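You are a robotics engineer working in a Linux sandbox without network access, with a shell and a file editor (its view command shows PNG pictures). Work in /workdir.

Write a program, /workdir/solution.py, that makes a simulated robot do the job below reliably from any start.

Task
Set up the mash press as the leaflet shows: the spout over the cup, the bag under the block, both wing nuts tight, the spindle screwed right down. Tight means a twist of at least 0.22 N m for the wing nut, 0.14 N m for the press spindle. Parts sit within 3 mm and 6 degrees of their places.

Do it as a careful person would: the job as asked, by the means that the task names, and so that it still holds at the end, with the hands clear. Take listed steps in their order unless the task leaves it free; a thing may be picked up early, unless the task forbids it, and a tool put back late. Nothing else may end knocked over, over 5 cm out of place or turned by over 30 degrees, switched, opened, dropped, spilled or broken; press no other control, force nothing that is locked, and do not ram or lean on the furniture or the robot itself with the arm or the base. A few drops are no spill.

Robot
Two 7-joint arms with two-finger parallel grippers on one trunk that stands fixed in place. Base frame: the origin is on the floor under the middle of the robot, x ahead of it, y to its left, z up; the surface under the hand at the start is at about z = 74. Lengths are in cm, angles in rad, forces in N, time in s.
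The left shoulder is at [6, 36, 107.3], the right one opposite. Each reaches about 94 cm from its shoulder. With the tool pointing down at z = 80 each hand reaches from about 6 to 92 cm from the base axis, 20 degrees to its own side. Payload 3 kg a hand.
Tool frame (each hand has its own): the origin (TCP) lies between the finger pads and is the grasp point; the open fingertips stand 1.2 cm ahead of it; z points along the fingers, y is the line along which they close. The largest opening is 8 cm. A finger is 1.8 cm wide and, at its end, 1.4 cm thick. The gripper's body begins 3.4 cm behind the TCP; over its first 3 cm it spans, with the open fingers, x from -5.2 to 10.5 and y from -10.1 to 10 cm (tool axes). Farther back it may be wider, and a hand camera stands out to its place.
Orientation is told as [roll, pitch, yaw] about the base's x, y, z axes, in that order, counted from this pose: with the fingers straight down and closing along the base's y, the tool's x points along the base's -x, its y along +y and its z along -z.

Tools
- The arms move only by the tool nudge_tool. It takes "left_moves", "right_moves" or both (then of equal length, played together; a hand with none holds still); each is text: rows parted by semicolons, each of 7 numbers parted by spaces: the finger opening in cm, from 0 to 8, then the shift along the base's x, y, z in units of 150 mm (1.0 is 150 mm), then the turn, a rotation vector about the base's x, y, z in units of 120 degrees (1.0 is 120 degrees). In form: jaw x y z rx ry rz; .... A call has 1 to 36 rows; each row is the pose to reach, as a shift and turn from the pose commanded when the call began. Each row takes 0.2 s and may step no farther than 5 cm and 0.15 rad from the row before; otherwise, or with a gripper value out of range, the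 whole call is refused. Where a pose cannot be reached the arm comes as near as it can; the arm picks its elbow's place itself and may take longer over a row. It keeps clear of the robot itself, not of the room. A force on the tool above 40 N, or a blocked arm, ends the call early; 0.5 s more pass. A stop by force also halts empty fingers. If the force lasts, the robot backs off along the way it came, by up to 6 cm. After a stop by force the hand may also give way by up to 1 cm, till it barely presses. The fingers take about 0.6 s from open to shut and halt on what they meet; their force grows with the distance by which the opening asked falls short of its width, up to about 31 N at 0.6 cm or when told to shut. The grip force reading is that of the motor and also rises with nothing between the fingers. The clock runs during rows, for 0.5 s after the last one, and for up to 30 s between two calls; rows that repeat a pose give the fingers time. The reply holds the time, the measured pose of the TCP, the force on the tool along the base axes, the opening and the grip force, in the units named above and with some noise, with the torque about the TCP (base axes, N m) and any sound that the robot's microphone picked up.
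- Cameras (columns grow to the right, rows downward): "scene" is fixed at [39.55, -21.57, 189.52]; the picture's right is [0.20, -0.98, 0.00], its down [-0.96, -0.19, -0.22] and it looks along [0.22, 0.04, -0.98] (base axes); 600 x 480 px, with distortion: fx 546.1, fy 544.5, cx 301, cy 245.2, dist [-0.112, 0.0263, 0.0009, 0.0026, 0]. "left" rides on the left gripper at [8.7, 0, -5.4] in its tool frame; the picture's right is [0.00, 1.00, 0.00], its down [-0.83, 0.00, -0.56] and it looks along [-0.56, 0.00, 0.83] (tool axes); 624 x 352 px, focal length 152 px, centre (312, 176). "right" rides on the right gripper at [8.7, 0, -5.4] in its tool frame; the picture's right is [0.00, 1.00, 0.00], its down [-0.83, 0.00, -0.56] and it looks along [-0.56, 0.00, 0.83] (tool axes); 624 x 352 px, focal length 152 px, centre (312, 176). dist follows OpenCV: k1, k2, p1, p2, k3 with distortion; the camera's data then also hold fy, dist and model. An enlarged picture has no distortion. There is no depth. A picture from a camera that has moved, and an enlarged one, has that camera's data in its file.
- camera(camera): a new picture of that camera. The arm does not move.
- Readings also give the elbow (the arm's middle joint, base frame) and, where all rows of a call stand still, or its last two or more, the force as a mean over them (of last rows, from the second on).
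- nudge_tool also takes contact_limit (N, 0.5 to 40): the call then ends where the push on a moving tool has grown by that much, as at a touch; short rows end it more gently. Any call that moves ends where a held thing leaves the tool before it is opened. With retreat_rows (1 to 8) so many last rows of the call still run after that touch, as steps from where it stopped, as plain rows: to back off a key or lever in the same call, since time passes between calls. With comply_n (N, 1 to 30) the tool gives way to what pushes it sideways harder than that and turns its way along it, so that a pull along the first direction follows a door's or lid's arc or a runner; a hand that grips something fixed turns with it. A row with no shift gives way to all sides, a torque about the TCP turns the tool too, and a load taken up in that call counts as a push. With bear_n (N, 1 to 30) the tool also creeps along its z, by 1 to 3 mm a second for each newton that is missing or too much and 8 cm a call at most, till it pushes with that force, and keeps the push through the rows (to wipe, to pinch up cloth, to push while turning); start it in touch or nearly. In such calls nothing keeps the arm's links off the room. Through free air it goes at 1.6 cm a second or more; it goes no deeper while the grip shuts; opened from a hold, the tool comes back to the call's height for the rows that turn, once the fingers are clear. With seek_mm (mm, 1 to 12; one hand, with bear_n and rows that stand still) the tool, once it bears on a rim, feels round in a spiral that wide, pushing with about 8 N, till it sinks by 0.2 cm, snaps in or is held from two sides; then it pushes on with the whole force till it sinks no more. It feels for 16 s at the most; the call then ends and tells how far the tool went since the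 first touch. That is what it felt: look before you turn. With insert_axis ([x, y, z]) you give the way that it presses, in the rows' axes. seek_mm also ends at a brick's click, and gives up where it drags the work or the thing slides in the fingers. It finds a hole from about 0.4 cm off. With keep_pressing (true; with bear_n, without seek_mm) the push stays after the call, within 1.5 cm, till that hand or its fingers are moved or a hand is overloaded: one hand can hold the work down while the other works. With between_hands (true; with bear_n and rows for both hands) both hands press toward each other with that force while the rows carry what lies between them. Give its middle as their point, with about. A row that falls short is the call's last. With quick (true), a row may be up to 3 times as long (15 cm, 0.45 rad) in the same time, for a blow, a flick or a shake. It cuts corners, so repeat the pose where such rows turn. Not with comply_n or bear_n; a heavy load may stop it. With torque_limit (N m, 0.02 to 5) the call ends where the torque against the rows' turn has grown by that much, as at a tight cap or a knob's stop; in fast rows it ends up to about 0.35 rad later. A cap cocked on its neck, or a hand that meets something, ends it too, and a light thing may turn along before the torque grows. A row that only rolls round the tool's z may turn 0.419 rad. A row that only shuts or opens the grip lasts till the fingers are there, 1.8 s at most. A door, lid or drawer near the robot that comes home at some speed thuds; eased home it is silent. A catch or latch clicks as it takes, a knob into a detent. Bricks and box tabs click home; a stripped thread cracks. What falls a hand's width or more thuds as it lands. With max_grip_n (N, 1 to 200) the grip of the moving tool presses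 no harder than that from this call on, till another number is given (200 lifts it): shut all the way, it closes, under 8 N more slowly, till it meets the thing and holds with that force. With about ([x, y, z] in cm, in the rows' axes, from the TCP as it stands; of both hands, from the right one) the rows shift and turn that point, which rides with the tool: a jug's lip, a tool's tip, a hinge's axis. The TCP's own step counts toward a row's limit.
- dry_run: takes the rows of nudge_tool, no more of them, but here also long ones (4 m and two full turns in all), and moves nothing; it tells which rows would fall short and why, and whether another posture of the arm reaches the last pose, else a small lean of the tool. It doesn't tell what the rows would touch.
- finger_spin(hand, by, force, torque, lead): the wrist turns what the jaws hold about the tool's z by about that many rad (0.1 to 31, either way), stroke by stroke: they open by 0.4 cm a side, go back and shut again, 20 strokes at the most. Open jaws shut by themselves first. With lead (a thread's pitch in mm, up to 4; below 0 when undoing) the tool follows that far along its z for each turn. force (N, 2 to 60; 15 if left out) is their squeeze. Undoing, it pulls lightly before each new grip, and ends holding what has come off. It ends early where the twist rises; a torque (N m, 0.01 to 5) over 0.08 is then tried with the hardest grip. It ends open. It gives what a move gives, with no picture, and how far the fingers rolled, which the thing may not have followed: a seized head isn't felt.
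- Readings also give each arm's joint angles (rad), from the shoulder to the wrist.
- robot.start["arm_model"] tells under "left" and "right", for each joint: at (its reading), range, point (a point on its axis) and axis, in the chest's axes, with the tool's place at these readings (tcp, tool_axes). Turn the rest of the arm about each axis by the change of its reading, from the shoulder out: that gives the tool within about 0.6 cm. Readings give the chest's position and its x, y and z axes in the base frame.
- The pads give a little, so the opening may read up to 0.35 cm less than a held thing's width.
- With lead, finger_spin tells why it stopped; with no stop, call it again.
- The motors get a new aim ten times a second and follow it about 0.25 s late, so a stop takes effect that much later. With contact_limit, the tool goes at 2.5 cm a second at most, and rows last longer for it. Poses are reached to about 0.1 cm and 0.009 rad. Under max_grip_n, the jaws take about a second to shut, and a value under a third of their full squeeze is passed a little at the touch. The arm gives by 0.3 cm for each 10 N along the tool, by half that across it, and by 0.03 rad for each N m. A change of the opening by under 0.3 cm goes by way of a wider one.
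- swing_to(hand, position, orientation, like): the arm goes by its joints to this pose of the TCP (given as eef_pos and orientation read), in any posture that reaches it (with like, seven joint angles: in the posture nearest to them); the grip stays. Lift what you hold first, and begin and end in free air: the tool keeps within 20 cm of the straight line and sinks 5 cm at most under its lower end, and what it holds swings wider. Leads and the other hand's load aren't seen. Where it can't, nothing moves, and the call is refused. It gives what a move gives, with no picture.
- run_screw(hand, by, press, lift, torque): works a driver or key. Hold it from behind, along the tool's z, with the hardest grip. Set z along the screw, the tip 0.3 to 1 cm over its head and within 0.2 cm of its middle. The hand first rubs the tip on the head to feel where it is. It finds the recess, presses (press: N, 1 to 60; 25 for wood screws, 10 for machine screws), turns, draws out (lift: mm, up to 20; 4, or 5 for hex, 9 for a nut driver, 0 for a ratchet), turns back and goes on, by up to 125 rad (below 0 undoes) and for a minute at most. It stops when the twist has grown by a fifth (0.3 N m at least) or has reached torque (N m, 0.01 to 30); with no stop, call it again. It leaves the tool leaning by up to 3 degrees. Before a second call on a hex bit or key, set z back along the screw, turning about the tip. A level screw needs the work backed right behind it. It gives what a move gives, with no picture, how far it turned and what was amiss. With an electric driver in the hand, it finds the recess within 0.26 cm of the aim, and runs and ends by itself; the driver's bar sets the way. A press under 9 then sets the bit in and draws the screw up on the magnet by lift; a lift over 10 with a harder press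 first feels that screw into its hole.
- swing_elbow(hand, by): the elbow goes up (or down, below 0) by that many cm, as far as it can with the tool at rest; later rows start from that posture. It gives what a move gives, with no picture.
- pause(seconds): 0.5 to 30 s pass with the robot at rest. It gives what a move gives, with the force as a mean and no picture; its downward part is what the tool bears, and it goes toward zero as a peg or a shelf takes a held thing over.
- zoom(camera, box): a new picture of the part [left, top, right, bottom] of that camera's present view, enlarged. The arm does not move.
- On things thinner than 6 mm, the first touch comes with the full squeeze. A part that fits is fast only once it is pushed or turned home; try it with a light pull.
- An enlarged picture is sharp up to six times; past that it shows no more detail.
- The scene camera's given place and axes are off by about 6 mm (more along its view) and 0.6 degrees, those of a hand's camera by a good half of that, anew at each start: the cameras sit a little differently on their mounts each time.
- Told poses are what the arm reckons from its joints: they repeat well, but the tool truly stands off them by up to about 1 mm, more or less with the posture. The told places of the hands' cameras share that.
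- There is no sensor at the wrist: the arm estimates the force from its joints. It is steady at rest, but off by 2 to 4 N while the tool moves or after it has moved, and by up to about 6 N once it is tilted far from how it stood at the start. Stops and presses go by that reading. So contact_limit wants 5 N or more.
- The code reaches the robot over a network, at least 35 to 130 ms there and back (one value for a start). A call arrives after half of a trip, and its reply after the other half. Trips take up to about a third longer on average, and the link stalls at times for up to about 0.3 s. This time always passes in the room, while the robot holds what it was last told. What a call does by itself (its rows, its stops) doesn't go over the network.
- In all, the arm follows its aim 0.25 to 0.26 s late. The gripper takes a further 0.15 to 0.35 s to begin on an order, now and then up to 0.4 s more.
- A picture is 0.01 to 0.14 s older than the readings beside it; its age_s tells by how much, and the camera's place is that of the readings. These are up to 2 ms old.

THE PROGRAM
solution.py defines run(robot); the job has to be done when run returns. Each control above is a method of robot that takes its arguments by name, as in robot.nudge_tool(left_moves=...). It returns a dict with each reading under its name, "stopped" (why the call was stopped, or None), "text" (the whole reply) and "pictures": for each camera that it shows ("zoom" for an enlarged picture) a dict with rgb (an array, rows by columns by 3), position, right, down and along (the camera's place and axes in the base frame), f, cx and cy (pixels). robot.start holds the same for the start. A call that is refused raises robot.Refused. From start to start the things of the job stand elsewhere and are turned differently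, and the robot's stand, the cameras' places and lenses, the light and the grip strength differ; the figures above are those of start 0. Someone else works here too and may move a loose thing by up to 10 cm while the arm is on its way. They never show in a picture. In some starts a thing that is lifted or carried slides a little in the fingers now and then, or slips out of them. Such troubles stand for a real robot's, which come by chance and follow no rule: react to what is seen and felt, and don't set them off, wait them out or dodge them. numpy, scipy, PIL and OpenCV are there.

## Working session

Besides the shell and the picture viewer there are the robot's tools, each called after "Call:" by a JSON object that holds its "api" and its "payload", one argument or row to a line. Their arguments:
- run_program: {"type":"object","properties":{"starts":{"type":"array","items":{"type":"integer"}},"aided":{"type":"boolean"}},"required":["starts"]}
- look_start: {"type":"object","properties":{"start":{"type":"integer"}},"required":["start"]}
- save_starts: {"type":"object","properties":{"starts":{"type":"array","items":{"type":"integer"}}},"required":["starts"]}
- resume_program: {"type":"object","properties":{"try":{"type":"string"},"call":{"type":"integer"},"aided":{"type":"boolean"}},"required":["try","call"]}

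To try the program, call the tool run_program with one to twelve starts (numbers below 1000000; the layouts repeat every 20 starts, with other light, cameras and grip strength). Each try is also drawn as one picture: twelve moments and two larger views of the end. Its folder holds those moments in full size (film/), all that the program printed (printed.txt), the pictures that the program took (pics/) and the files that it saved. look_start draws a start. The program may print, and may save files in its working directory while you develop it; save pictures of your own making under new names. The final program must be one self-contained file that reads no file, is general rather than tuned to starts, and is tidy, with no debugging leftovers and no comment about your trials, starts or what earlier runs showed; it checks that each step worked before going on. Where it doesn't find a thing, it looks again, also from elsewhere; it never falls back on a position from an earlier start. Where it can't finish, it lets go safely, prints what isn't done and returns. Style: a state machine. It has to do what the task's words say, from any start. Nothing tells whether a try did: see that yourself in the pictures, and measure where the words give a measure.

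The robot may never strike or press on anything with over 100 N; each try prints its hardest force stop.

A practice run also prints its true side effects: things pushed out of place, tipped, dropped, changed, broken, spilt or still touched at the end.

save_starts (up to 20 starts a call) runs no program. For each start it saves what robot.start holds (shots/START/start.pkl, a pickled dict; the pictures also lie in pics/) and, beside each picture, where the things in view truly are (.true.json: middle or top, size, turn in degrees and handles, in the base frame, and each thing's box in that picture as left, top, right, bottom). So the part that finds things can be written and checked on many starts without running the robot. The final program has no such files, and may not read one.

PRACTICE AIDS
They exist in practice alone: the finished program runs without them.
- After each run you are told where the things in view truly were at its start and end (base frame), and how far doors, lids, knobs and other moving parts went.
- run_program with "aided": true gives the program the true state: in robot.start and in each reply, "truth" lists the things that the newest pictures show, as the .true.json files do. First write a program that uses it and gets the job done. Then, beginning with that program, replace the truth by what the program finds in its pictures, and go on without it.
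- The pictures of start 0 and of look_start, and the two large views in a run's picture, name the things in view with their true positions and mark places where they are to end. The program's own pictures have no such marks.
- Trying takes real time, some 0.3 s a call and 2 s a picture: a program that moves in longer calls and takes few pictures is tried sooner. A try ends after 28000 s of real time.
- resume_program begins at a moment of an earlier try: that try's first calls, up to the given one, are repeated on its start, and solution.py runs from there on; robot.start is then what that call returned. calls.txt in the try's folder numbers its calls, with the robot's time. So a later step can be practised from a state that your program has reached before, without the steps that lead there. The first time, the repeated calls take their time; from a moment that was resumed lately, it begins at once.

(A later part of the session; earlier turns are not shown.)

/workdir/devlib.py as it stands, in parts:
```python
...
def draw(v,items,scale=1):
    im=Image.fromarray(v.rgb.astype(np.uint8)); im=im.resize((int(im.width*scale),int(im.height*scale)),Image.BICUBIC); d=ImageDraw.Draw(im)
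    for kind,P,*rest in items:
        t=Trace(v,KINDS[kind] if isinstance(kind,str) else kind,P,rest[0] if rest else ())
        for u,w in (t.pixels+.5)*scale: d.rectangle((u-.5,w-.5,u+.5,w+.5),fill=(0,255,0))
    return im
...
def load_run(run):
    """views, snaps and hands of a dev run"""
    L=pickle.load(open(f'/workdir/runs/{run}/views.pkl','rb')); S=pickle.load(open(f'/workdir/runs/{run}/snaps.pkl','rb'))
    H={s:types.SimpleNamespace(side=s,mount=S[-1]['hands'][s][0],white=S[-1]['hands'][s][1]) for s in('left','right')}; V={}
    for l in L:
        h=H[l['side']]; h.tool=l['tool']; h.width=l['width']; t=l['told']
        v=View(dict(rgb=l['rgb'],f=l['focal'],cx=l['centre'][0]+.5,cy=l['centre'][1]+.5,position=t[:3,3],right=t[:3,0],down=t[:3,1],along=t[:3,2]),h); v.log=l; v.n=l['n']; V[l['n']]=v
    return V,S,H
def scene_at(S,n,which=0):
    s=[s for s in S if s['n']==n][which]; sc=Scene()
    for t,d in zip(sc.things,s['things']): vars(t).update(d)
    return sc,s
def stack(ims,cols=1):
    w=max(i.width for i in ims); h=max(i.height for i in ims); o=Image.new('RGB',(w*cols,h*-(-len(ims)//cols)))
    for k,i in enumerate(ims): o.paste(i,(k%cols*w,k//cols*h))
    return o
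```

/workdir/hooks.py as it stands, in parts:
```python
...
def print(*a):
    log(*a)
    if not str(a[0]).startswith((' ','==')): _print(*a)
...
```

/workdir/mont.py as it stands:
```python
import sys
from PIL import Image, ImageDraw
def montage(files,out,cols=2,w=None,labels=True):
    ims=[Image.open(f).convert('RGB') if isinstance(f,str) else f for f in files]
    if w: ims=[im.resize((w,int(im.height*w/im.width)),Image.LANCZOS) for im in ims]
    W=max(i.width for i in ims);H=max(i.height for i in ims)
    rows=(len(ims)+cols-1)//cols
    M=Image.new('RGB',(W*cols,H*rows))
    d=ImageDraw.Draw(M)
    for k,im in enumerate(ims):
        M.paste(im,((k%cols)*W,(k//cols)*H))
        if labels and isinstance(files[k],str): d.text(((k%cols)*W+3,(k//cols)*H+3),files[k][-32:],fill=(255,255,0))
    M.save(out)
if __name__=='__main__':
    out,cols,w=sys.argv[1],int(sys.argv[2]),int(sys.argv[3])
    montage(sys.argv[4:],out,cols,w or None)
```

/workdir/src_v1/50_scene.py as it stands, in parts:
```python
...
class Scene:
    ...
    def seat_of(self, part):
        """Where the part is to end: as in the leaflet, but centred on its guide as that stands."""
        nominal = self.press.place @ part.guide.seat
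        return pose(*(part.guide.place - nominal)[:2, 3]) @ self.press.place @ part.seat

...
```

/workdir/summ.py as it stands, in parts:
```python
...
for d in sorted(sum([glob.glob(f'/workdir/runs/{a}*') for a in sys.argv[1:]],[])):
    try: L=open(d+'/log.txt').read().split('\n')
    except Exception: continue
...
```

```bash
cd /workdir; ls runs | tail -30; python3 summ.py 036 037 038 | cut -c1-200
```

```text
030_start1
031_start1
032_start1
033_start1
034_start1
035_start1
036_start14
036_start4
036_start6
036_start7
037_start10
037_start12
037_start13
037_start16
037_start17
037_start18
037_start19
037_start2
037_start3
037_start5
037_start8
037_start9
038_start12
038_start14
038_start17
038_start18
038_start19
038_start7
038_start8
038_start9
036_start14 cuR7 paR2 baL4> baR10 baL4> baR10 blR4 beR0 beR0 nuR0 nuR0 spR0 spR0> spR0 | misses {}
     [@159] beam: it slipped from the fingers
     [@386] spindle: it slipped from the fingers
     [@472] The press is set up.
036_start4 cuR6 paR9 baR10 baL3> baR11 blR5 beR0 nuR0 nuR3> nuR0 nuR0 spR10> spR0 | misses {}
     [@106] bag slid 0.26 change [-0.07 -0.24 -0.01 -1.84 0.15 0.17] 
     [@259] nut: it is not where it was
     [@496] The press is set up.
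036_start6 cuR3 paR9 baR10 baL3> baR11 blR11 beR0 nuR0 nuR0 spR9> spR0 | misses {}
     [@108] bag slid 0.26 change [-0.07 -0.23 0.05 -1.49 0.59 -0.02] 
     [@371] spindle slid 0.37 change [-0.11 0.35 -0.07 0.65 0.67 0.03] 
     [@437] The press is set up.
036_start7 cuR11 paR2 paR2 | misses {}
     [@50] pan: it is not where it was
     [@65] pan: it slipped from the fingers
     [@71] pan: no way to grip it
     [@95] pan: no way to grip it
     [@119] pan: no way to grip it
     [@143] pan: no way to grip it
     [@167] pan: no way to grip it
     [@167] Not done: pan, barrel, bag, block, beam, nut, nut, spindle
037_start10 cuR7 paR2 baR11 baL3> baR10 blR11 beR0 nuR0 nuR0 spR13> spR0 | misses {}
     [@374] spindle slid 0.33 change [-0.03 0.2  0.08 -0.65 -0.1  0.08] 
     [@434] The press is set up.
037_start12 cuR5 paR9 | misses {}
     [@55] pan: it slipped from the fingers
     [@85] pan: not found on the table
     [@85] pan: it is not in its seat
     [@113] pan: not found on the table
     [@113] pan: it is not in its seat
     [@141] pan: not found on the table
     [@141] pan: it is not in its seat
     [@170] pan: not found on the table
     [@170] pan: it is not in its seat
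     [@199] pan: not found on the table
     [@199] pan: it is not in its seat
     [@227] pan: not found on the table
     [@227] pan: it is not in its seat
     [@232] Not done: pan, barrel, bag, block, beam, nut, nut, spindle
037_start13 cuR2 paR2 baL5> baR11 baL4> baR11 blR0 beR0 nuR0 nuR0 spR9> spR0 | misses {'nut': 3, 'spindle': 10}
     [@410] spindle slid 0.48 change [-0.13 0.44 -0.15 1.04 0.65 0.03] 
     [@524] The press is set up.
037_start16  | misses {}
037_start17 cuR10 paR3 baR8 baR10 baR9 blR7 beR0 nuR0 nuR0 nuR3> nuR0 spR13> spR0 | misses {'nut': 14}
     [@90] bag: it slipped from the fingers
     [@120] block slid 0.31 change [-0.03 -0.01 -0.12 0.23 3.2 -0.17] 
     [@265] nut slid 0.34 change [ 0.23 0.01 -0.1 -0.09 -6.18 0.06] 
     [@320] nut: it does not go in
     [@559] The press is set up.
037_start18 cuR10 paR3 paL1> paR2 paR2 baR9 baL4> baR10 blR2 beR0 nuR0 nuR0 spR2> spR0 spR0 | misses {}
     [@56] pan: it slipped from the fingers
     [@85] pan: it slipped from the fingers
     [@152] bag slid 0.35 change [ 0.06 -0.05 -0.26 -0.7 -1.36 0.63] 
     [@169] block slid 0.65 change [ 0.02 0.06 -0.43 3.  2.25 -0.05] 
     [@415] spindle: it slipped from the fingers
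     [@524] The press is set up.
037_start19 cuR10 paR9 baR4 baL4> baR11 blR6 blR9 beR0 nuR0 nuR3> nuR0 spR12> spR0 | misses {}
     [@124] block: it slipped from the fingers
     [@137] block slid 0.26 change [ 0.01 0.07 0.01 -1.92 2.48 -0.02] 
     [@154] beam slid 0.49 change [-0.01 0.03 -0.47 0.01 0.52 -0.3 ] 
     [@263] nut: it slipped from the fingers
     [@276] nut slid 0.3 change [ 0.15 0.01 -0.16 4.83 -1.65 -0.72] 
     [@383] spindle slid 0.3 change [-0.03 0.18 -0.02 -0.58 0.57 -0.16] 
     [@448] The press is set up.
037_start2  | misses {}
037_start3 cuR10 paR9 baL3> baR11 baL3> baR11 blR0 beR0 nuR0 nuR0 spR9> spR0 | misses {}
     [@180] ('INSPECT', 'nut') belief 0.44
     [@254] ('INSPECT', 'nut') belief 0.44
     [@375] spindle slid 0.4 change [ 0.02 0.15 0.08 -1.32 -0.06 0.01] 
     [@439] The press is set up.
037_start5 cuR2 paR2 baR9 baR9 blR9 beR0 nuR0 nuR0 spR11> spR0 | misses {}
     [@56] pan slid 0.34 change [-0.03 -0.09 0.08 -0.51 0.5  1.4 ] 
     [@107] block slid 0.29 change [-0.07 0.01 -0.06 -2.67 2.91 0.07] 
     [@413] The press is set up.
037_start8 cuR10 paR2 baL6> baR11 baL4> baR10 blR9 beR0 nuR3> nuR0 nuR0 spR9> spR0 | misses {'spindle': 3}
     [@383] spindle slid 0.5 change [-0.06 0.5 -0.05 0.96 0.09 0.08] 
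     [@393] spindle slid 0.27 change [ 0.05 0.26 -0.05 1.58 -0.1 -0.19] 
     [@398] spindle slid 0.37 change [ 0.04 -0.35 0.12 -1.92 -0.03 -0.19] 
     [@475] The press is set up.
037_start9 cuR9 cuR9 paR9 | misses {}
     [@32] cup: it is not where it was
     [@61] pan: it slipped from the fingers
     [@91] pan: not found on the table
     [@91] pan: it is not in its seat
     [@119] pan: not found on the table
     [@119] pan: it is not in its seat
     [@147] pan: not found on the table
     [@147] pan: it is not in its seat
     [@175] pan: not found on the table
     [@175] pan: it is not in its seat
     [@204] pan: not found on the table
     [@204] pan: it is not in its seat
     [@232] pan: not found on the table
     [@232] pan: it is not in its seat
     [@237] Not done: pan, barrel, bag, block, beam, nut, nut, spindle
038_start12 cuR1 paR7 paR8 paR7 baL3> baR11 baL4> baR11 baR7 | misses {'bag': 12}
     [@51] ('GRIP', 'pan') stop stopped in row 10 (right hand): the force on the tool changed by as much as was asked; the
     [@51] pan: could not grip it
     [@64] pan: it slipped from the fingers
     [@142] bag: could not carry it over
     [@143] bag: it slipped from the fingers
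     [@173] ('APPROACH', 'bag') belief 0.44
     [@215] bag slid 0.35 change [-0.08 -0.18 0.07 -4.47 -0.18 -0.15] 
     [@220] bag slid 0.27 change [ 0.23 -0.1 -0.03 -1.5 -1.75 -0.18] 
     [@225] bag slid 0.33 change [ 0.28 -0.09 0.01 -1.43 -3.63 -0.48] 
     [@240] bag slid 0.33 change [ 0.25 -0.16 0.06 -2.17 -1.72 -0.2 ] 
     [@246] ('INSPECT', 'bag') belief 0.23
     [@246] bag: it is not in its seat
     [@278] bag: not found on the table
     [@278] ('INSPECT', 'bag') belief 0.24
     [@278] bag: it is not in its seat
     [@306] bag: not found on the table
     [@306] ('INSPECT', 'bag') belief 0.23
     [@306] bag: it is not in its seat
     [@335] bag: not found on the table
     [@335] ('INSPECT', 'bag') belief 0.23
     [@335] bag: it is not in its seat
     [@364] bag: not found on the table
     [@364] ('INSPECT', 'bag') belief 0.23
     [@364] bag: it is not in its seat
     [@369] Not done: bag, block, beam, nut, nut, spindle
038_start14 cuR3 paR7 paR3> paR11> paR7 baL3> baR11 baL4> baR11 blR5 beR0 nuR0 nuR0 spR0 | misses {}
     [@62] pan: it sits askew
     [@68] ('GRIP', 'pan') stop stopped in row 10 (right hand): the force on the tool changed by as much as was asked; the
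     [@68] pan: could not grip it
     [@99] pan: not found on the table
     [@99] pan: it sits askew
     [@124] pan slid 0.49 change [-0.19 0.  -0.37 -0.69 -0.1  0.23] 
     [@244] nut slid 0.26 change [ 0.23 -0.01 0.1 -1.05 -1.46 -0.15] 
     [@435] spindle slid 0.29 change [ 0.11 -0.24 -0.11 -1.57 -0.54 0.01] 
     [@575] The press is set up.
038_start17 cuR10 paR8 baR8 baR9 baR11 blR7 beR0 nuR0 nuR0 nuR0 | misses {}
     [@89] bag: it slipped from the fingers
     [@153] nut: it slipped from the fingers
     [@166] nut slid 0.26 change [-0.18 -0.01 0.16 -0.65 1.5 -0.05] 
     [@275] nut: it slipped from the fingers
     [@306] nut: not found on the table
     [@306] nut: it is not in its seat
     [@335] nut: not found on the table
     [@335] nut: it is not in its seat
     [@363] nut: not found on the table
     [@363] nut: it is not in its seat
     [@392] nut: not found on the table
     [@392] nut: it is not in its seat
     [@420] nut: not found on the table
     [@420] nut: it is not in its seat
     [@448] nut: not found on the table
     [@448] nut: it is not in its seat
     [@453] Not done: nut, spindle
038_start18 cuR10 paR7 baR8 baL5> baL3> baR11 blR3 beR0 nuR0 nuR0 nuR0 nuR3> nuR0 spR2> spR0 | misses {}
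     [@40] cup slid 0.31 change [-0.02 0.02 -0.27 0.47 0.64 -0. ] 
     [@57] pan slid 0.47 change [ 0.02 -0.  -0.29 -1.6 -0.65 1.29] 
     [@91] bag: it slipped from the fingers
     [@169] nut: it is not where it was
     [@282] nut: it slipped from the fingers
     [@500] The press is set up.
038_start19 cuR10 paR7 paR11> paR7 baR4 baL4> baR11 blR7 beR0 | misses {}
     [@63] pan: it sits askew
     [@73] pan: it slipped from the fingers
     [@154] block slid 0.28 change [-0.02 -0.01 -0.05 -0.66 3.77 -0.01] 
     [@170] beam: it slipped from the fingers
     [@176] beam: no way to grip it
     [@200] beam: no way to grip it
     [@224] beam: no way to grip it
     [@248] beam: no way to grip it
     [@272] beam: no way to grip it
     [@296] beam: no way to grip it
     [@296] Not done: beam, nut, nut, spindle
038_start7 cuR10 paR7 paR7 baL5> baR10 baL3> baR10 blR11 beR0 nuR0 nuR0 spR13> spR0 | misses {'nut': 4}
     [@50] pan: it is not where it was
     [@57] ('APPROACH', 'pan') belief 0.44
     [@482] The press is set up.
038_start8 cuR10 paR8 paR8 baL5> baR10 baL3> baR11 blR10 beR0 nuR3> nuR0 nuR0 spR9> spR0 | misses {}
     [@51] pan: could not grip it
     [@464] The press is set up.
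038_start9 cuR7 paR7 baR9 baL3> baR10 blR4 beR0 nuR0 nuR0 spR9> spR0 | misses {'nut': 5}
     [@137] ('INSPECT', 'bag') belief 0.4
     [@148] block slid 0.26 change [-0.03 0.06 -0.08 2.41 1.92 -0.05] 
     [@276] nut slid 0.31 change [-0.24 -0.03 0.19 -0.48 0.84 0.09] 
     [@509] The press is set up.
```

```bash
cd /workdir; for d in runs/036* runs/037* runs/038*; do [ -f $d/log.txt ] && grep -H -B3 "left the tool" $d/log.txt | sed -E 's#runs/##; s#/log.txt##; s/stopped in row ([0-9]+) \((right|left) hand\): (.{28}).*/STOP r\1 \3/; s/Tz=[^ ]+ //; s/el=.* q5=[^ ]+//' | cut -c1-170; done
```

```text
036_start14-   #158 t=342 r n1 p=[52.69, -25.13, 75.64] o=[0.004, 0.0, 1.098] F=[1.5, 0.5, 1.6] w=3.57  
036_start14-   place [ 52.65 -25.11  75.44] tilt 0.2 | true [52.8, -25.1, 75.4] yaw -117.0 tilt 0 err [-0.15 -0.01  0.04]
036_start14-== CARRY beam @159 t=342
036_start14:   #160 t=345 r n14 p=[59.05, -20.85, 90.49] o=[0.005, 0.005, 1.213] F=[2.5, -0.2, -1.3] w=0.0  STOP r8 the held thing left the tool
--
036_start14-   #385 t=730 r n1 p=[83.51, -38.72, 76.27] o=[-0.003, 0.602, 2.471] F=[0.3, -1.0, 1.7] w=4.9  
036_start14-   place [ 86.83 -41.46  75.55] tilt 80.1 | true [87.0, -41.1, 75.5] yaw -124.0 tilt 80 err [-0.17 -0.36  0.05]
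036_start14-== CARRY spindle @386 t=730
036_start14:   #387 t=733 r n24 p=[82.7, -35.11, 104.08] o=[-0.082, 0.438, 2.389] F=[2.6, 1.2, 0.6] w=0.0  STOP r11 the held thing left the tool
036_start7-   #64 t=168 r n1 p=[52.26, 21.15, 75.82] o=[0.0, -0.002, 1.543] F=[-0.7, -0.4, -0.5] w=6.1  
036_start7-   place [53.67 20.25 75.07] tilt 0.1 | true [53.8, 20.3, 75.0] yaw 59.0 tilt 0 err [-0.13 -0.05  0.07]
036_start7-== CARRY pan @65 t=168
036_start7:   #66 t=175 r n33 p=[72.05, -13.9, 93.17] o=[-0.005, 0.004, -1.044] F=[0.3, 1.0, -2.0] w=0.0  STOP r31 the held thing left the tool
037_start12-   #54 t=135 r n1 p=[61.36, 8.16, 75.73] o=[0.0, -0.004, 1.944] F=[-1.1, -1.2, 0.3] w=6.07  
037_start12-   place [60.68  6.57 74.98] tilt 0.2 | true [60.7, 6.6, 75.0] yaw -24.0 tilt 0 err [-0.02 -0.03 -0.02]
037_start12-== CARRY pan @55 t=135
037_start12:   #56 t=139 r n22 p=[67.49, -4.46, 99.97] o=[0.002, 0.0, 1.288] F=[0.7, -1.4, 0.2] w=1.09  STOP r14 the held thing left the tool
037_start17-   #89 t=198 r n1 p=[73.16, 0.16, 78.37] o=[-0.002, 0.0, 0.735] F=[0.8, -0.3, 3.6] w=5.64  
037_start17-   place [73.18  0.15 76.57] tilt 0.1 | true [73.2, 0.2, 76.6] yaw -65.0 tilt 0 err [-0.02 -0.05 -0.03]
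037_start17-== CARRY bag @90 t=198
037_start17:   #91 t=200 r n14 p=[73.21, 0.06, 97.75] o=[-0.005, -0.009, 0.731] F=[-1.5, -1.5, 1.6] w=3.93  STOP r7 the held thing left the tool
037_start18-   #55 t=138 r n1 p=[60.07, 19.7, 75.69] o=[0.002, 0.0, 1.354] F=[1.0, -2.1, 0.3] w=6.1  
037_start18-   place [60.97 18.36 74.94] tilt 0.1 | true [61.0, 18.4, 75.0] yaw 33.0 tilt 0 err [-0.03 -0.04 -0.06]
037_start18-== CARRY pan @56 t=138
037_start18:   #57 t=143 r n30 p=[67.97, -2.47, 100.12] o=[0.003, -0.003, -0.047] F=[1.3, -2.1, -0.7] w=1.12  STOP r20 the held thing left the tool
--
037_start18-   #84 t=209 r n1 p=[53.85, 11.71, 75.79] o=[0.0, 0.0, 2.382] F=[0.3, 0.0, -0.6] w=6.1  
037_start18-   place [55.51 12.15 75.04] tilt 0.0 | true [55.5, 12.3, 75.0] yaw 109.0 tilt 0 err [ 0.01 -0.15  0.04]
037_start18-== CARRY pan @85 t=209
037_start18:   #86 t=211 r n36 p=[53.85, 11.78, 80.61] o=[-0.014, 0.005, 2.382] F=[0.5, -0.8, 0.7] w=0.0  STOP r3 the held thing left the tool
--
037_start18-   #414 t=822 r n1 p=[55.18, -44.19, 76.28] o=[0.004, 0.75, -0.913] F=[1.6, -1.1, 2.4] w=4.86  
037_start18-   place [ 52.51 -40.7   75.55] tilt 80.0 | true [52.7, -40.8, 75.5] yaw 37.0 tilt 80 err [-0.19  0.1   0.05]
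037_start18-== CARRY spindle @415 t=822
037_start18:   #416 t=824 r n23 p=[57.57, -39.75, 90.49] o=[0.208, 0.58, -0.688] F=[2.3, -0.8, 3.3] w=0.0  STOP r7 the held thing left the tool
037_start19-   #123 t=282 r n1 p=[76.16, -38.88, 77.63] o=[0.0, 0.005, 0.352] F=[-0.5, 0.8, 0.2] w=2.72  
037_start19-   place [ 76.21 -38.93  75.78] tilt 0.3 | true [76.2, -38.9, 75.8] yaw -44.0 tilt 0 err [ 0.01 -0.03 -0.02]
037_start19-== CARRY block @124 t=282
037_start19:   #125 t=285 r n16 p=[76.13, -38.58, 99.31] o=[0.0, -0.004, 0.361] F=[-0.4, 1.2, 0.4] w=0.0  STOP r8 the held thing left the tool
--
037_start19-   #262 t=565 r n1 p=[69.81, -48.6, 76.0] o=[0.0, -0.003, -0.042] F=[0.5, -0.1, -0.1] w=4.05  
037_start19-   place [ 69.82 -48.61  75.2 ] tilt 0.2 | true [69.8, -48.6, 75.2] yaw -92.0 tilt 0 err [ 0.02 -0.01  0.  ]
037_start19-== CARRY nut @263 t=565
037_start19:   #264 t=570 r n15 p=[55.2, -46.24, 84.05] o=[0.002, -0.004, -1.021] F=[-0.6, 0.1, 0.4] w=0.0  STOP r13 the held thing left the tool
037_start9-   #60 t=148 r n1 p=[63.62, 6.52, 75.73] o=[0.004, 0.002, -0.192] F=[0.3, -0.2, 0.6] w=6.07  
037_start9-   place [62.63  7.92 74.99] tilt 0.3 | true [62.7, 7.9, 75.0] yaw -146.0 tilt 0 err [-0.07  0.02 -0.01]
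037_start9-== CARRY pan @61 t=148
037_start9:   #62 t=152 r n21 p=[67.06, -19.07, 96.44] o=[0.0, 0.007, 0.78] F=[0.0, 0.0, -1.6] w=1.08  STOP r18 the held thing left the tool
038_start12-   #63 t=157 r n1 p=[61.1, 2.8, 75.77] o=[0.0, 0.002, 3.084] F=[-0.7, -2.5, 0.4] w=0.33  
038_start12-   place [60.7   6.58 74.97] tilt 0.1 | true [60.7, 6.5, 75.0] yaw -24.0 tilt 0 err [-0.    0.08 -0.03]
038_start12-== CARRY pan @64 t=157
038_start12:   #65 t=161 r n25 p=[53.49, -10.97, 82.24] o=[-0.004, -0.002, 2.168] F=[0.8, -2.2, -0.5] w=0.0  STOP r14 the held thing left the tool
--
038_start12-   #141 t=332 r n1 p=[54.02, 12.02, 78.41] o=[0.002, -0.002, 1.307] F=[-0.8, -1.2, -1.8] w=5.71  
038_start12-   place [53.95 11.9  76.61] tilt 0.2 | true [54.0, 12.1, 76.6] yaw -159.0 tilt 0 err [-0.05 -0.2   0.01]
038_start12-== CARRY bag @142 t=332
038_start12:   #143 t=336 r n23 p=[63.02, -8.59, 87.53] o=[0.0, -0.005, 1.117] F=[-1.4, -1.5, -2.4] w=5.15  STOP r17 the held thing left the tool
--
038_start12-   own  [ 71.84 -14.21  90.26] tilt 6.6 | true [71.6, -14.5, 90.8] yaw -29.0 tilt 91 err [ 0.24  0.29 -0.54]
038_start12-   #242 t=523 r n2 p=[72.1, -14.34, 91.37] o=[0.159, 0.056, 1.183] F=[-1.1, 0.6, -0.7] w=5.78  
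038_start12-   #243 t=525 r n5 p=[72.12, -14.33, 90.48] o=[0.157, 0.056, 1.182] F=[-0.9, -0.5, -0.5] w=5.78  
038_start12:   #244 t=528 r n15 p=[72.09, -14.38, 87.52] o=[0.161, 0.058, 1.182] F=[-0.4, -0.5, 0.2] w=5.68  STOP r14 the held thing left the tool
038_start17-   #88 t=204 r n1 p=[73.25, 0.2, 78.42] o=[0.002, 0.0, 0.794] F=[-0.6, 1.3, 2.3] w=5.64  
038_start17-   place [73.09  0.12 76.62] tilt 0.1 | true [73.2, 0.2, 76.6] yaw -65.0 tilt 0 err [-0.11 -0.08  0.02]
038_start17-== CARRY bag @89 t=204
038_start17:   #90 t=209 r n25 p=[58.2, -9.71, 92.09] o=[0.002, -0.003, 0.846] F=[-0.9, 0.0, 2.7] w=4.03  STOP r17 the held thing left the tool
--
038_start17-   #152 t=334 r n1 p=[59.11, -42.0, 75.47] o=[0.0, 0.002, 0.941] F=[-0.3, -1.1, 0.4] w=1.82  
038_start17-   place [ 59.16 -41.96  75.17] tilt 0.1 | true [59.1, -42.0, 75.2] yaw -126.0 tilt 0 err [ 0.06  0.04 -0.03]
038_start17-== CARRY nut @153 t=334
038_start17:   #154 t=337 r n17 p=[64.94, -38.9, 82.57] o=[-0.003, 0.0, 0.679] F=[-1.3, -2.4, 0.3] w=0.0  STOP r8 the held thing left the tool
--
038_start17-   #274 t=544 r n1 p=[63.38, -51.42, 75.65] o=[-0.004, -0.3, -0.555] F=[-0.9, -1.0, 2.1] w=1.82  
038_start17-   place [ 63.51 -51.51  75.19] tilt 0.2 | true [63.4, -51.5, 75.2] yaw 148.0 tilt 0 err [ 0.11 -0.01 -0.01]
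038_start17-== CARRY nut @275 t=544
038_start17:   #276 t=548 r n36 p=[47.78, -32.29, 78.88] o=[0.011, -0.146, 0.599] F=[0.3, 0.0, -0.5] w=0.0  STOP r16 the held thing left the tool
038_start18-   #90 t=215 l n1 p=[87.95, 15.6, 78.38] o=[0.0, -0.449, -0.26] F=[0.9, -0.9, 0.3] w=5.66  
038_start18-   place [88.07 15.64 76.58] tilt 0.1 | true [88.1, 15.6, 76.6] yaw -72.0 tilt 0 err [-0.03  0.04 -0.02]
038_start18-== CARRY bag @91 t=215
038_start18:   #92 t=220 l n26 p=[69.39, 13.64, 81.73] o=[-0.007, -0.231, -1.409] F=[-0.4, -0.7, -0.7] w=4.16  STOP r15 the held thing left the tool
--
038_start18-   #281 t=583 r n1 p=[58.67, -40.8, 75.51] o=[0.004, -0.001, 1.487] F=[0.0, -1.5, -0.8] w=1.83  
038_start18-   place [ 58.66 -40.76  75.21] tilt 0.2 | true [58.7, -40.7, 75.2] yaw -94.0 tilt 0 err [-0.04 -0.06  0.01]
038_start18-== CARRY nut @282 t=583
038_start18:   #283 t=590 r n32 p=[66.21, -6.34, 94.98] o=[-0.007, 0.002, 0.785] F=[1.1, -0.8, 0.4] w=0.0  STOP r29 the held thing left the tool
038_start19-   #169 t=372 r n1 p=[59.98, -40.29, 75.59] o=[0.0, 0.0, 1.538] F=[-0.5, 0.2, -0.3] w=3.57  
038_start19-   place [ 60.03 -40.28  75.39] tilt 0.0 | true [60.0, -40.2, 75.4] yaw -92.0 tilt 0 err [ 0.03 -0.08 -0.01]
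038_start19-== CARRY beam @170 t=372
038_start19:   #171 t=377 r n30 p=[64.82, -19.02, 90.45] o=[-0.002, 0.0, 1.566] F=[-0.4, 0.7, 1.3] w=0.0  STOP r25 the held thing left the tool
```

```bash
cd /workdir; for r in 14 19 12 8; do echo "---- $r"; grep -v "^   #" runs/038_start$r/log.txt | awk '/== PLAN pan/&&!d{p=1} /== PLAN barrel/{p=0;d=1} p' | cut -c1-200 | head -36; grep -m1 found runs/038_start$r/log.txt | grep -o "('pan[^)]*)"; done
```

```text
---- 14
== PLAN pan @49 t=128
   plan right hold 7 cost 1.5 grasp [70.42  9.64 75.8   4.07 -0.    0.  ] release [71.93 -7.14 80.3   1.22 -0.    0.  ] seats True cpu 0.8
== APPROACH pan @49 t=128
   belief 0.50 edge 0.73 colour 0.41 spill 0.07 views [51]
   place [67.68 12.28 75.  ] tilt 0.0 | true [67.8, 12.5, 75.0] yaw 78.0 tilt 0 err [-0.12 -0.22  0.  ]
== GRIP pan @51 t=136
   place [67.61 12.07 74.98] tilt 0.1 | true [67.8, 12.4, 75.0] yaw 79.0 tilt 0 err [-0.19 -0.33 -0.02]
== CARRY pan @55 t=142
== SEAT pan @56 t=150
   held [75.25 -8.71 82.72] tilt 0.1 | true [75.3, -9.2, 82.8] yaw -82.0 tilt 0 err [-0.05  0.49 -0.08] slid 0.11 change [ 0.03 -0.08 -0.01 -0.19 -0.04 -0.24] 
   own  [75.26 -8.74 82.74] tilt 0.4 | true [75.3, -9.2, 82.8] yaw -82.0 tilt 0 err [-0.04  0.46 -0.06]
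== INSPECT pan @62 t=158
   seen [ 77.49 -10.64  79.53] tilt 0.7 | true [75.5, -9.3, 79.5] yaw -79.0 tilt 0 err [ 1.99 -1.34  0.03] off seat [  0.12  -0.05   0.04   0.73   0.21 104.37]
   belief 0.64 edge 0.89 colour 0.48 spill 0.02 views [64, 66]
pan: it sits askew
== PLAN pan @66 t=164
   plan right hold 3 cost 1.2 grasp [71.77 -9.42 80.4   1.65 -0.    0.01] release [53.87  9.37 80.4   0.08  0.01  0.  ] seats False cpu 8.1
== APPROACH pan @66 t=164
   belief 0.54 edge 0.81 colour 0.38 spill 0.03 views [68]
   place [ 77.46 -10.68  79.53] tilt 0.7 | true [75.5, -9.3, 79.5] yaw -79.0 tilt 0 err [ 1.96 -1.38  0.03]
== GRIP pan @68 t=182
pan: could not grip it
   place [ 77.46 -10.68  79.53] tilt 0.7 | true [75.5, -9.3, 79.5] yaw -79.0 tilt 0 err [ 1.96 -1.38  0.03]
== SEARCH pan @71 t=188
== SURVEY pan @75 t=194
   found [('press', [76.9, -8.9, 0.1]), ('leaflet', [94.6, -4.1, 1.4]), ('leaflet', [95.1, -70.8, 0.1]), ('new stone', [69.5, -52.4, -0.0]), ('old stone', [84.0, -52.4, 0.1]), ('holder', [91.5, -37.6,
   press [76.94 -8.95 74.    0.    0.    0.11] mount [ 0.16 -0.18  0.45 -0.1  -0.04 -0.06]
== CHOOSE pan @99 t=238
pan: not found on the table
== INSPECT pan @99 t=238
   seen [77.07 -7.3  79.56] tilt 0.6 | true [75.5, -9.3, 79.5] yaw -79.0 tilt 0 err [1.57 2.   0.06] off seat [  0.1   -0.05   0.05  -0.14   0.61 -91.15]
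   belief 0.64 edge 0.89 colour 0.48 spill 0.02 views [101, 103]
pan: it sits askew
== PLAN pan @103 t=262
   plan right hold 11 cost 1.7 grasp [71.83 -7.99 80.4   1.38  0.15 -0.02] release [48.78  4.72 80.4   1.38  0.15 -0.02] seats False cpu 8.3
== APPROACH pan @103 t=262
('pan', [66.2, 12.8, 162.9])
---- 19
== PLAN pan @50 t=122
   plan right hold 7 cost 0.5 grasp [48.87 15.8  75.8   1.15 -0.    0.  ] release [ 67.07 -17.15  80.3    1.22  -0.     0.  ] seats True cpu 0.7
== APPROACH pan @50 t=122
   belief 0.53 edge 0.79 colour 0.38 spill 0.04 views [52]
   place [52.   13.77 75.  ] tilt 0.0 | true [52.0, 13.8, 75.0] yaw -94.0 tilt 0 err [ 0.   -0.03  0.  ]
== GRIP pan @52 t=127
   place [52.02 13.66 75.1 ] tilt 0.1 | true [52.0, 13.7, 75.0] yaw -95.0 tilt 0 err [ 0.02 -0.04  0.1 ]
== CARRY pan @56 t=133
== SEAT pan @57 t=139
   held [ 70.32 -19.13  82.67] tilt 0.3 | true [70.3, -19.1, 82.5] yaw -91.0 tilt 0 err [ 0.02 -0.03  0.17] slid 0.09 change [ 0.    0.01 -0.06  0.29  0.1  -0.38] 
   own  [ 70.38 -19.09  82.57] tilt 0.3 | true [70.3, -19.1, 82.5] yaw -91.0 tilt 0 err [0.08 0.01 0.07]
== INSPECT pan @63 t=147
   seen [ 72.25 -20.65  79.53] tilt 0.5 | true [70.5, -18.9, 79.5] yaw -92.0 tilt 0 err [ 1.75 -1.75  0.03] off seat [ 0.15  0.03  0.04  0.03 -0.55 91.12]
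   belief 0.66 edge 0.90 colour 0.51 spill 0.03 views [65, 67]
pan: it sits askew
== PLAN pan @67 t=153
   plan right hold 11 cost 1.2 grasp [ 77.47 -19.77  80.36   1.42  -0.    -0.  ] release [53.47 -5.25 80.36 -0.15 -0.    0.  ] seats False cpu 8.7
== APPROACH pan @67 t=153
   belief 0.58 edge 0.82 colour 0.45 spill 0.04 views [69]
   place [ 72.26 -20.67  79.53] tilt 0.5 | true [70.5, -18.9, 79.5] yaw -92.0 tilt 0 err [ 1.76 -1.77  0.03]
== GRIP pan @69 t=171
   place [ 72.23 -20.65  79.55] tilt 0.3 | true [70.5, -18.9, 79.5] yaw -92.0 tilt 0 err [ 1.73 -1.75  0.05]
== CARRY pan @73 t=177
pan: it slipped from the fingers
== SEARCH pan @75 t=184
   place [54.25  1.54 75.  ] tilt 0.0 | true [54.2, 1.6, 75.0] yaw 179.0 tilt 0 err [ 0.05 -0.06  0.  ]
== PLAN pan @79 t=190
   plan right hold 7 cost 0.5 grasp [56.09  4.83 75.8  -0.36 -0.    0.  ] release [ 67.07 -17.15  80.3    1.22  -0.     0.  ] seats True cpu 0.8
== APPROACH pan @79 t=190
   belief 0.53 edge 0.76 colour 0.44 spill 0.09 views [81]
   place [54.18  1.56 75.  ] tilt 0.0 | true [54.2, 1.6, 75.0] yaw 179.0 tilt 0 err [-0.02 -0.04  0.  ]
== GRIP pan @81 t=198
   place [54.11  1.55 74.99] tilt 0.1 | true [54.1, 1.6, 75.0] yaw 178.0 tilt 0 err [ 0.01 -0.05 -0.01]
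== CARRY pan @85 t=204
== SEAT pan @86 t=210
   held [ 70.47 -19.07  82.77] tilt 0.1 | true [70.3, -19.1, 82.7] yaw -91.0 tilt 0 err [0.17 0.03 0.07] slid 0.09 change [ 0.01 -0.01 -0.04  0.37  0.23 -0.05] 
('pan', [53.7, 13.6, -4.0])
---- 12
== PLAN pan @49 t=124
   plan right hold 7 cost 0.5 grasp [57.72  4.34 75.8   2.38 -0.    0.  ] release [ 67.07 -12.16  80.3    1.22  -0.     0.  ] seats True cpu 0.7
== APPROACH pan @49 t=124
   belief 0.54 edge 0.77 colour 0.43 spill 0.06 views [51]
   place [60.67  6.56 75.  ] tilt 0.0 | true [60.7, 6.6, 75.0] yaw -24.0 tilt 0 err [-0.03 -0.04  0.  ]
== GRIP pan @51 t=128
pan: could not grip it
   place [60.67  6.56 75.  ] tilt 0.0 | true [60.7, 6.6, 75.0] yaw -24.0 tilt 0 err [-0.03 -0.04  0.  ]
== SEARCH pan @54 t=136
   place [60.75  6.63 75.  ] tilt 0.0 | true [60.7, 6.6, 75.0] yaw -24.0 tilt 0 err [0.05 0.03 0.  ]
== PLAN pan @58 t=142
   plan right hold 8 cost 0.6 grasp [61.06  2.88 75.8   3.07 -0.    0.  ] release [ 67.07 -15.8   80.3    1.92  -0.     0.  ] seats True cpu 0.8
== APPROACH pan @58 t=142
   belief 0.55 edge 0.78 colour 0.47 spill 0.09 views [60]
   place [60.73  6.57 75.  ] tilt 0.0 | true [60.7, 6.6, 75.0] yaw -24.0 tilt 0 err [ 0.03 -0.03  0.  ]
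== GRIP pan @60 t=151
   place [60.7   6.58 74.97] tilt 0.1 | true [60.7, 6.5, 75.0] yaw -24.0 tilt 0 err [-0.    0.08 -0.03]
== CARRY pan @64 t=157
pan: it slipped from the fingers
== SEARCH pan @66 t=162
   place [51.51 -1.24 75.  ] tilt 0.0 | true [51.4, -1.3, 75.0] yaw -57.0 tilt 0 err [0.11 0.06 0.  ]
== PLAN pan @70 t=168
   plan right hold 7 cost 0.5 grasp [47.75 -1.54 75.8   1.81 -0.    0.  ] release [ 67.07 -12.16  80.3    1.22  -0.     0.  ] seats True cpu 0.7
== APPROACH pan @70 t=168
   belief 0.53 edge 0.76 colour 0.42 spill 0.06 views [72]
   place [51.47 -1.3  75.  ] tilt 0.0 | true [51.4, -1.3, 75.0] yaw -57.0 tilt 0 err [ 0.07 -0.    0.  ]
== GRIP pan @72 t=176
   place [51.42 -1.38 75.07] tilt 0.2 | true [51.4, -1.3, 75.0] yaw -57.0 tilt 0 err [ 0.02 -0.08  0.07]
== CARRY pan @76 t=182
== SEAT pan @77 t=187
   held [ 70.29 -14.04  82.71] tilt 0.3 | true [70.3, -14.0, 82.6] yaw -89.0 tilt 0 err [-0.01 -0.04  0.11] slid 0.20 change [ 0.01  0.07 -0.09  0.04 -0.18  1.27] 
   own  [ 70.36 -13.98  82.56] tilt 0.7 | true [70.3, -14.0, 82.6] yaw -89.0 tilt 0 err [ 0.06  0.02 -0.04]
== INSPECT pan @83 t=194
   seen [ 70.44 -13.93  79.6 ] tilt 0.3 | true [70.4, -13.9, 79.5] yaw -89.0 tilt 0 err [ 0.04 -0.03  0.1 ] off seat [0.07 0.07 0.1  0.26 0.06 0.79]
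   belief 0.68 edge 0.91 colour 0.53 spill 0.02 views [85, 87]
== CHOOSE pan @87 t=200
('pan', [61.4, 8.2, 66.1])
---- 8
== PLAN pan @49 t=127
   plan right hold 8 cost 0.6 grasp [61.37 15.26 75.8   0.16 -0.    0.  ] release [ 67.04 -15.79  80.3    1.92  -0.     0.  ] seats True cpu 0.7
== APPROACH pan @49 t=127
   belief 0.54 edge 0.75 colour 0.43 spill 0.05 views [51]
   place [62.44 11.71 75.  ] tilt 0.0 | true [62.5, 11.7, 75.0] yaw 169.0 tilt 0 err [-0.06  0.01  0.  ]
== GRIP pan @51 t=132
pan: could not grip it
   place [62.44 11.71 75.  ] tilt 0.0 | true [68.9, 8.2, 75.0] yaw 169.0 tilt 0 err [-6.46  3.51  0.  ]
== SEARCH pan @56 t=142
   place [68.95  8.3  75.  ] tilt 0.0 | true [68.9, 8.2, 75.0] yaw 169.0 tilt 0 err [0.05 0.1  0.  ]
== PLAN pan @60 t=148
   plan right hold 8 cost 0.9 grasp [67.74 11.87 75.8   0.17 -0.    0.  ] release [ 67.04 -15.79  80.3    1.92  -0.     0.  ] seats True cpu 0.7
== APPROACH pan @60 t=148
   belief 0.53 edge 0.76 colour 0.41 spill 0.04 views [62]
   place [68.87  8.25 75.  ] tilt 0.0 | true [68.9, 8.2, 75.0] yaw 169.0 tilt 0 err [-0.03  0.05  0.  ]
== GRIP pan @62 t=155
   place [68.99  8.25 75.01] tilt 0.1 | true [69.0, 8.3, 75.0] yaw 170.0 tilt 0 err [-0.01 -0.05  0.01]
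== CARRY pan @66 t=162
== SEAT pan @67 t=170
   held [ 70.36 -13.87  82.71] tilt 0.2 | true [70.3, -13.9, 82.7] yaw -90.0 tilt 0 err [0.06 0.03 0.01] slid 0.11 change [-0.05  0.02 -0.02  0.18  0.18  0.52] 
   own  [ 70.3  -13.9   82.69] tilt 0.2 | true [70.3, -13.9, 82.7] yaw -90.0 tilt 0 err [-0.   -0.   -0.01]
== INSPECT pan @73 t=178
   seen [ 70.44 -13.93  79.64] tilt 0.3 | true [70.4, -14.0, 79.5] yaw -89.0 tilt 0 err [0.04 0.07 0.14] off seat [0.09 0.07 0.14 0.1  0.27 0.87]
   belief 0.70 edge 0.92 colour 0.56 spill 0.03 views [75, 77]
== CHOOSE pan @77 t=184
('pan', [62.2, 10.0, -100.8])
```

```bash
cd /workdir; cat > t_v.py <<'E'
from devlib import *
ims=[]
V,S,H=load_run('038_start19'); sc,s=scene_at(S,67)
for n in (65,67): ims.append(draw(V[n],[('pan',sc.seat_of(sc.parts[1]))]))
V,S,H=load_run('038_start14'); sc,s=scene_at(S,55)
print([n for n in V if n<70])
for n in (51,55,57): 
    if n in V: ims.append(draw(V[n],[('pan',sc.parts[1].place)]))
stack(ims,2).save('tmp/v.png')
E
python3 t_v.py
```

```text
[3, 5, 7, 9, 12, 14, 16, 18, 20, 22, 24, 26, 28, 30, 32, 34, 38, 40, 47, 49, 51, 55, 57, 64, 66, 68]
```

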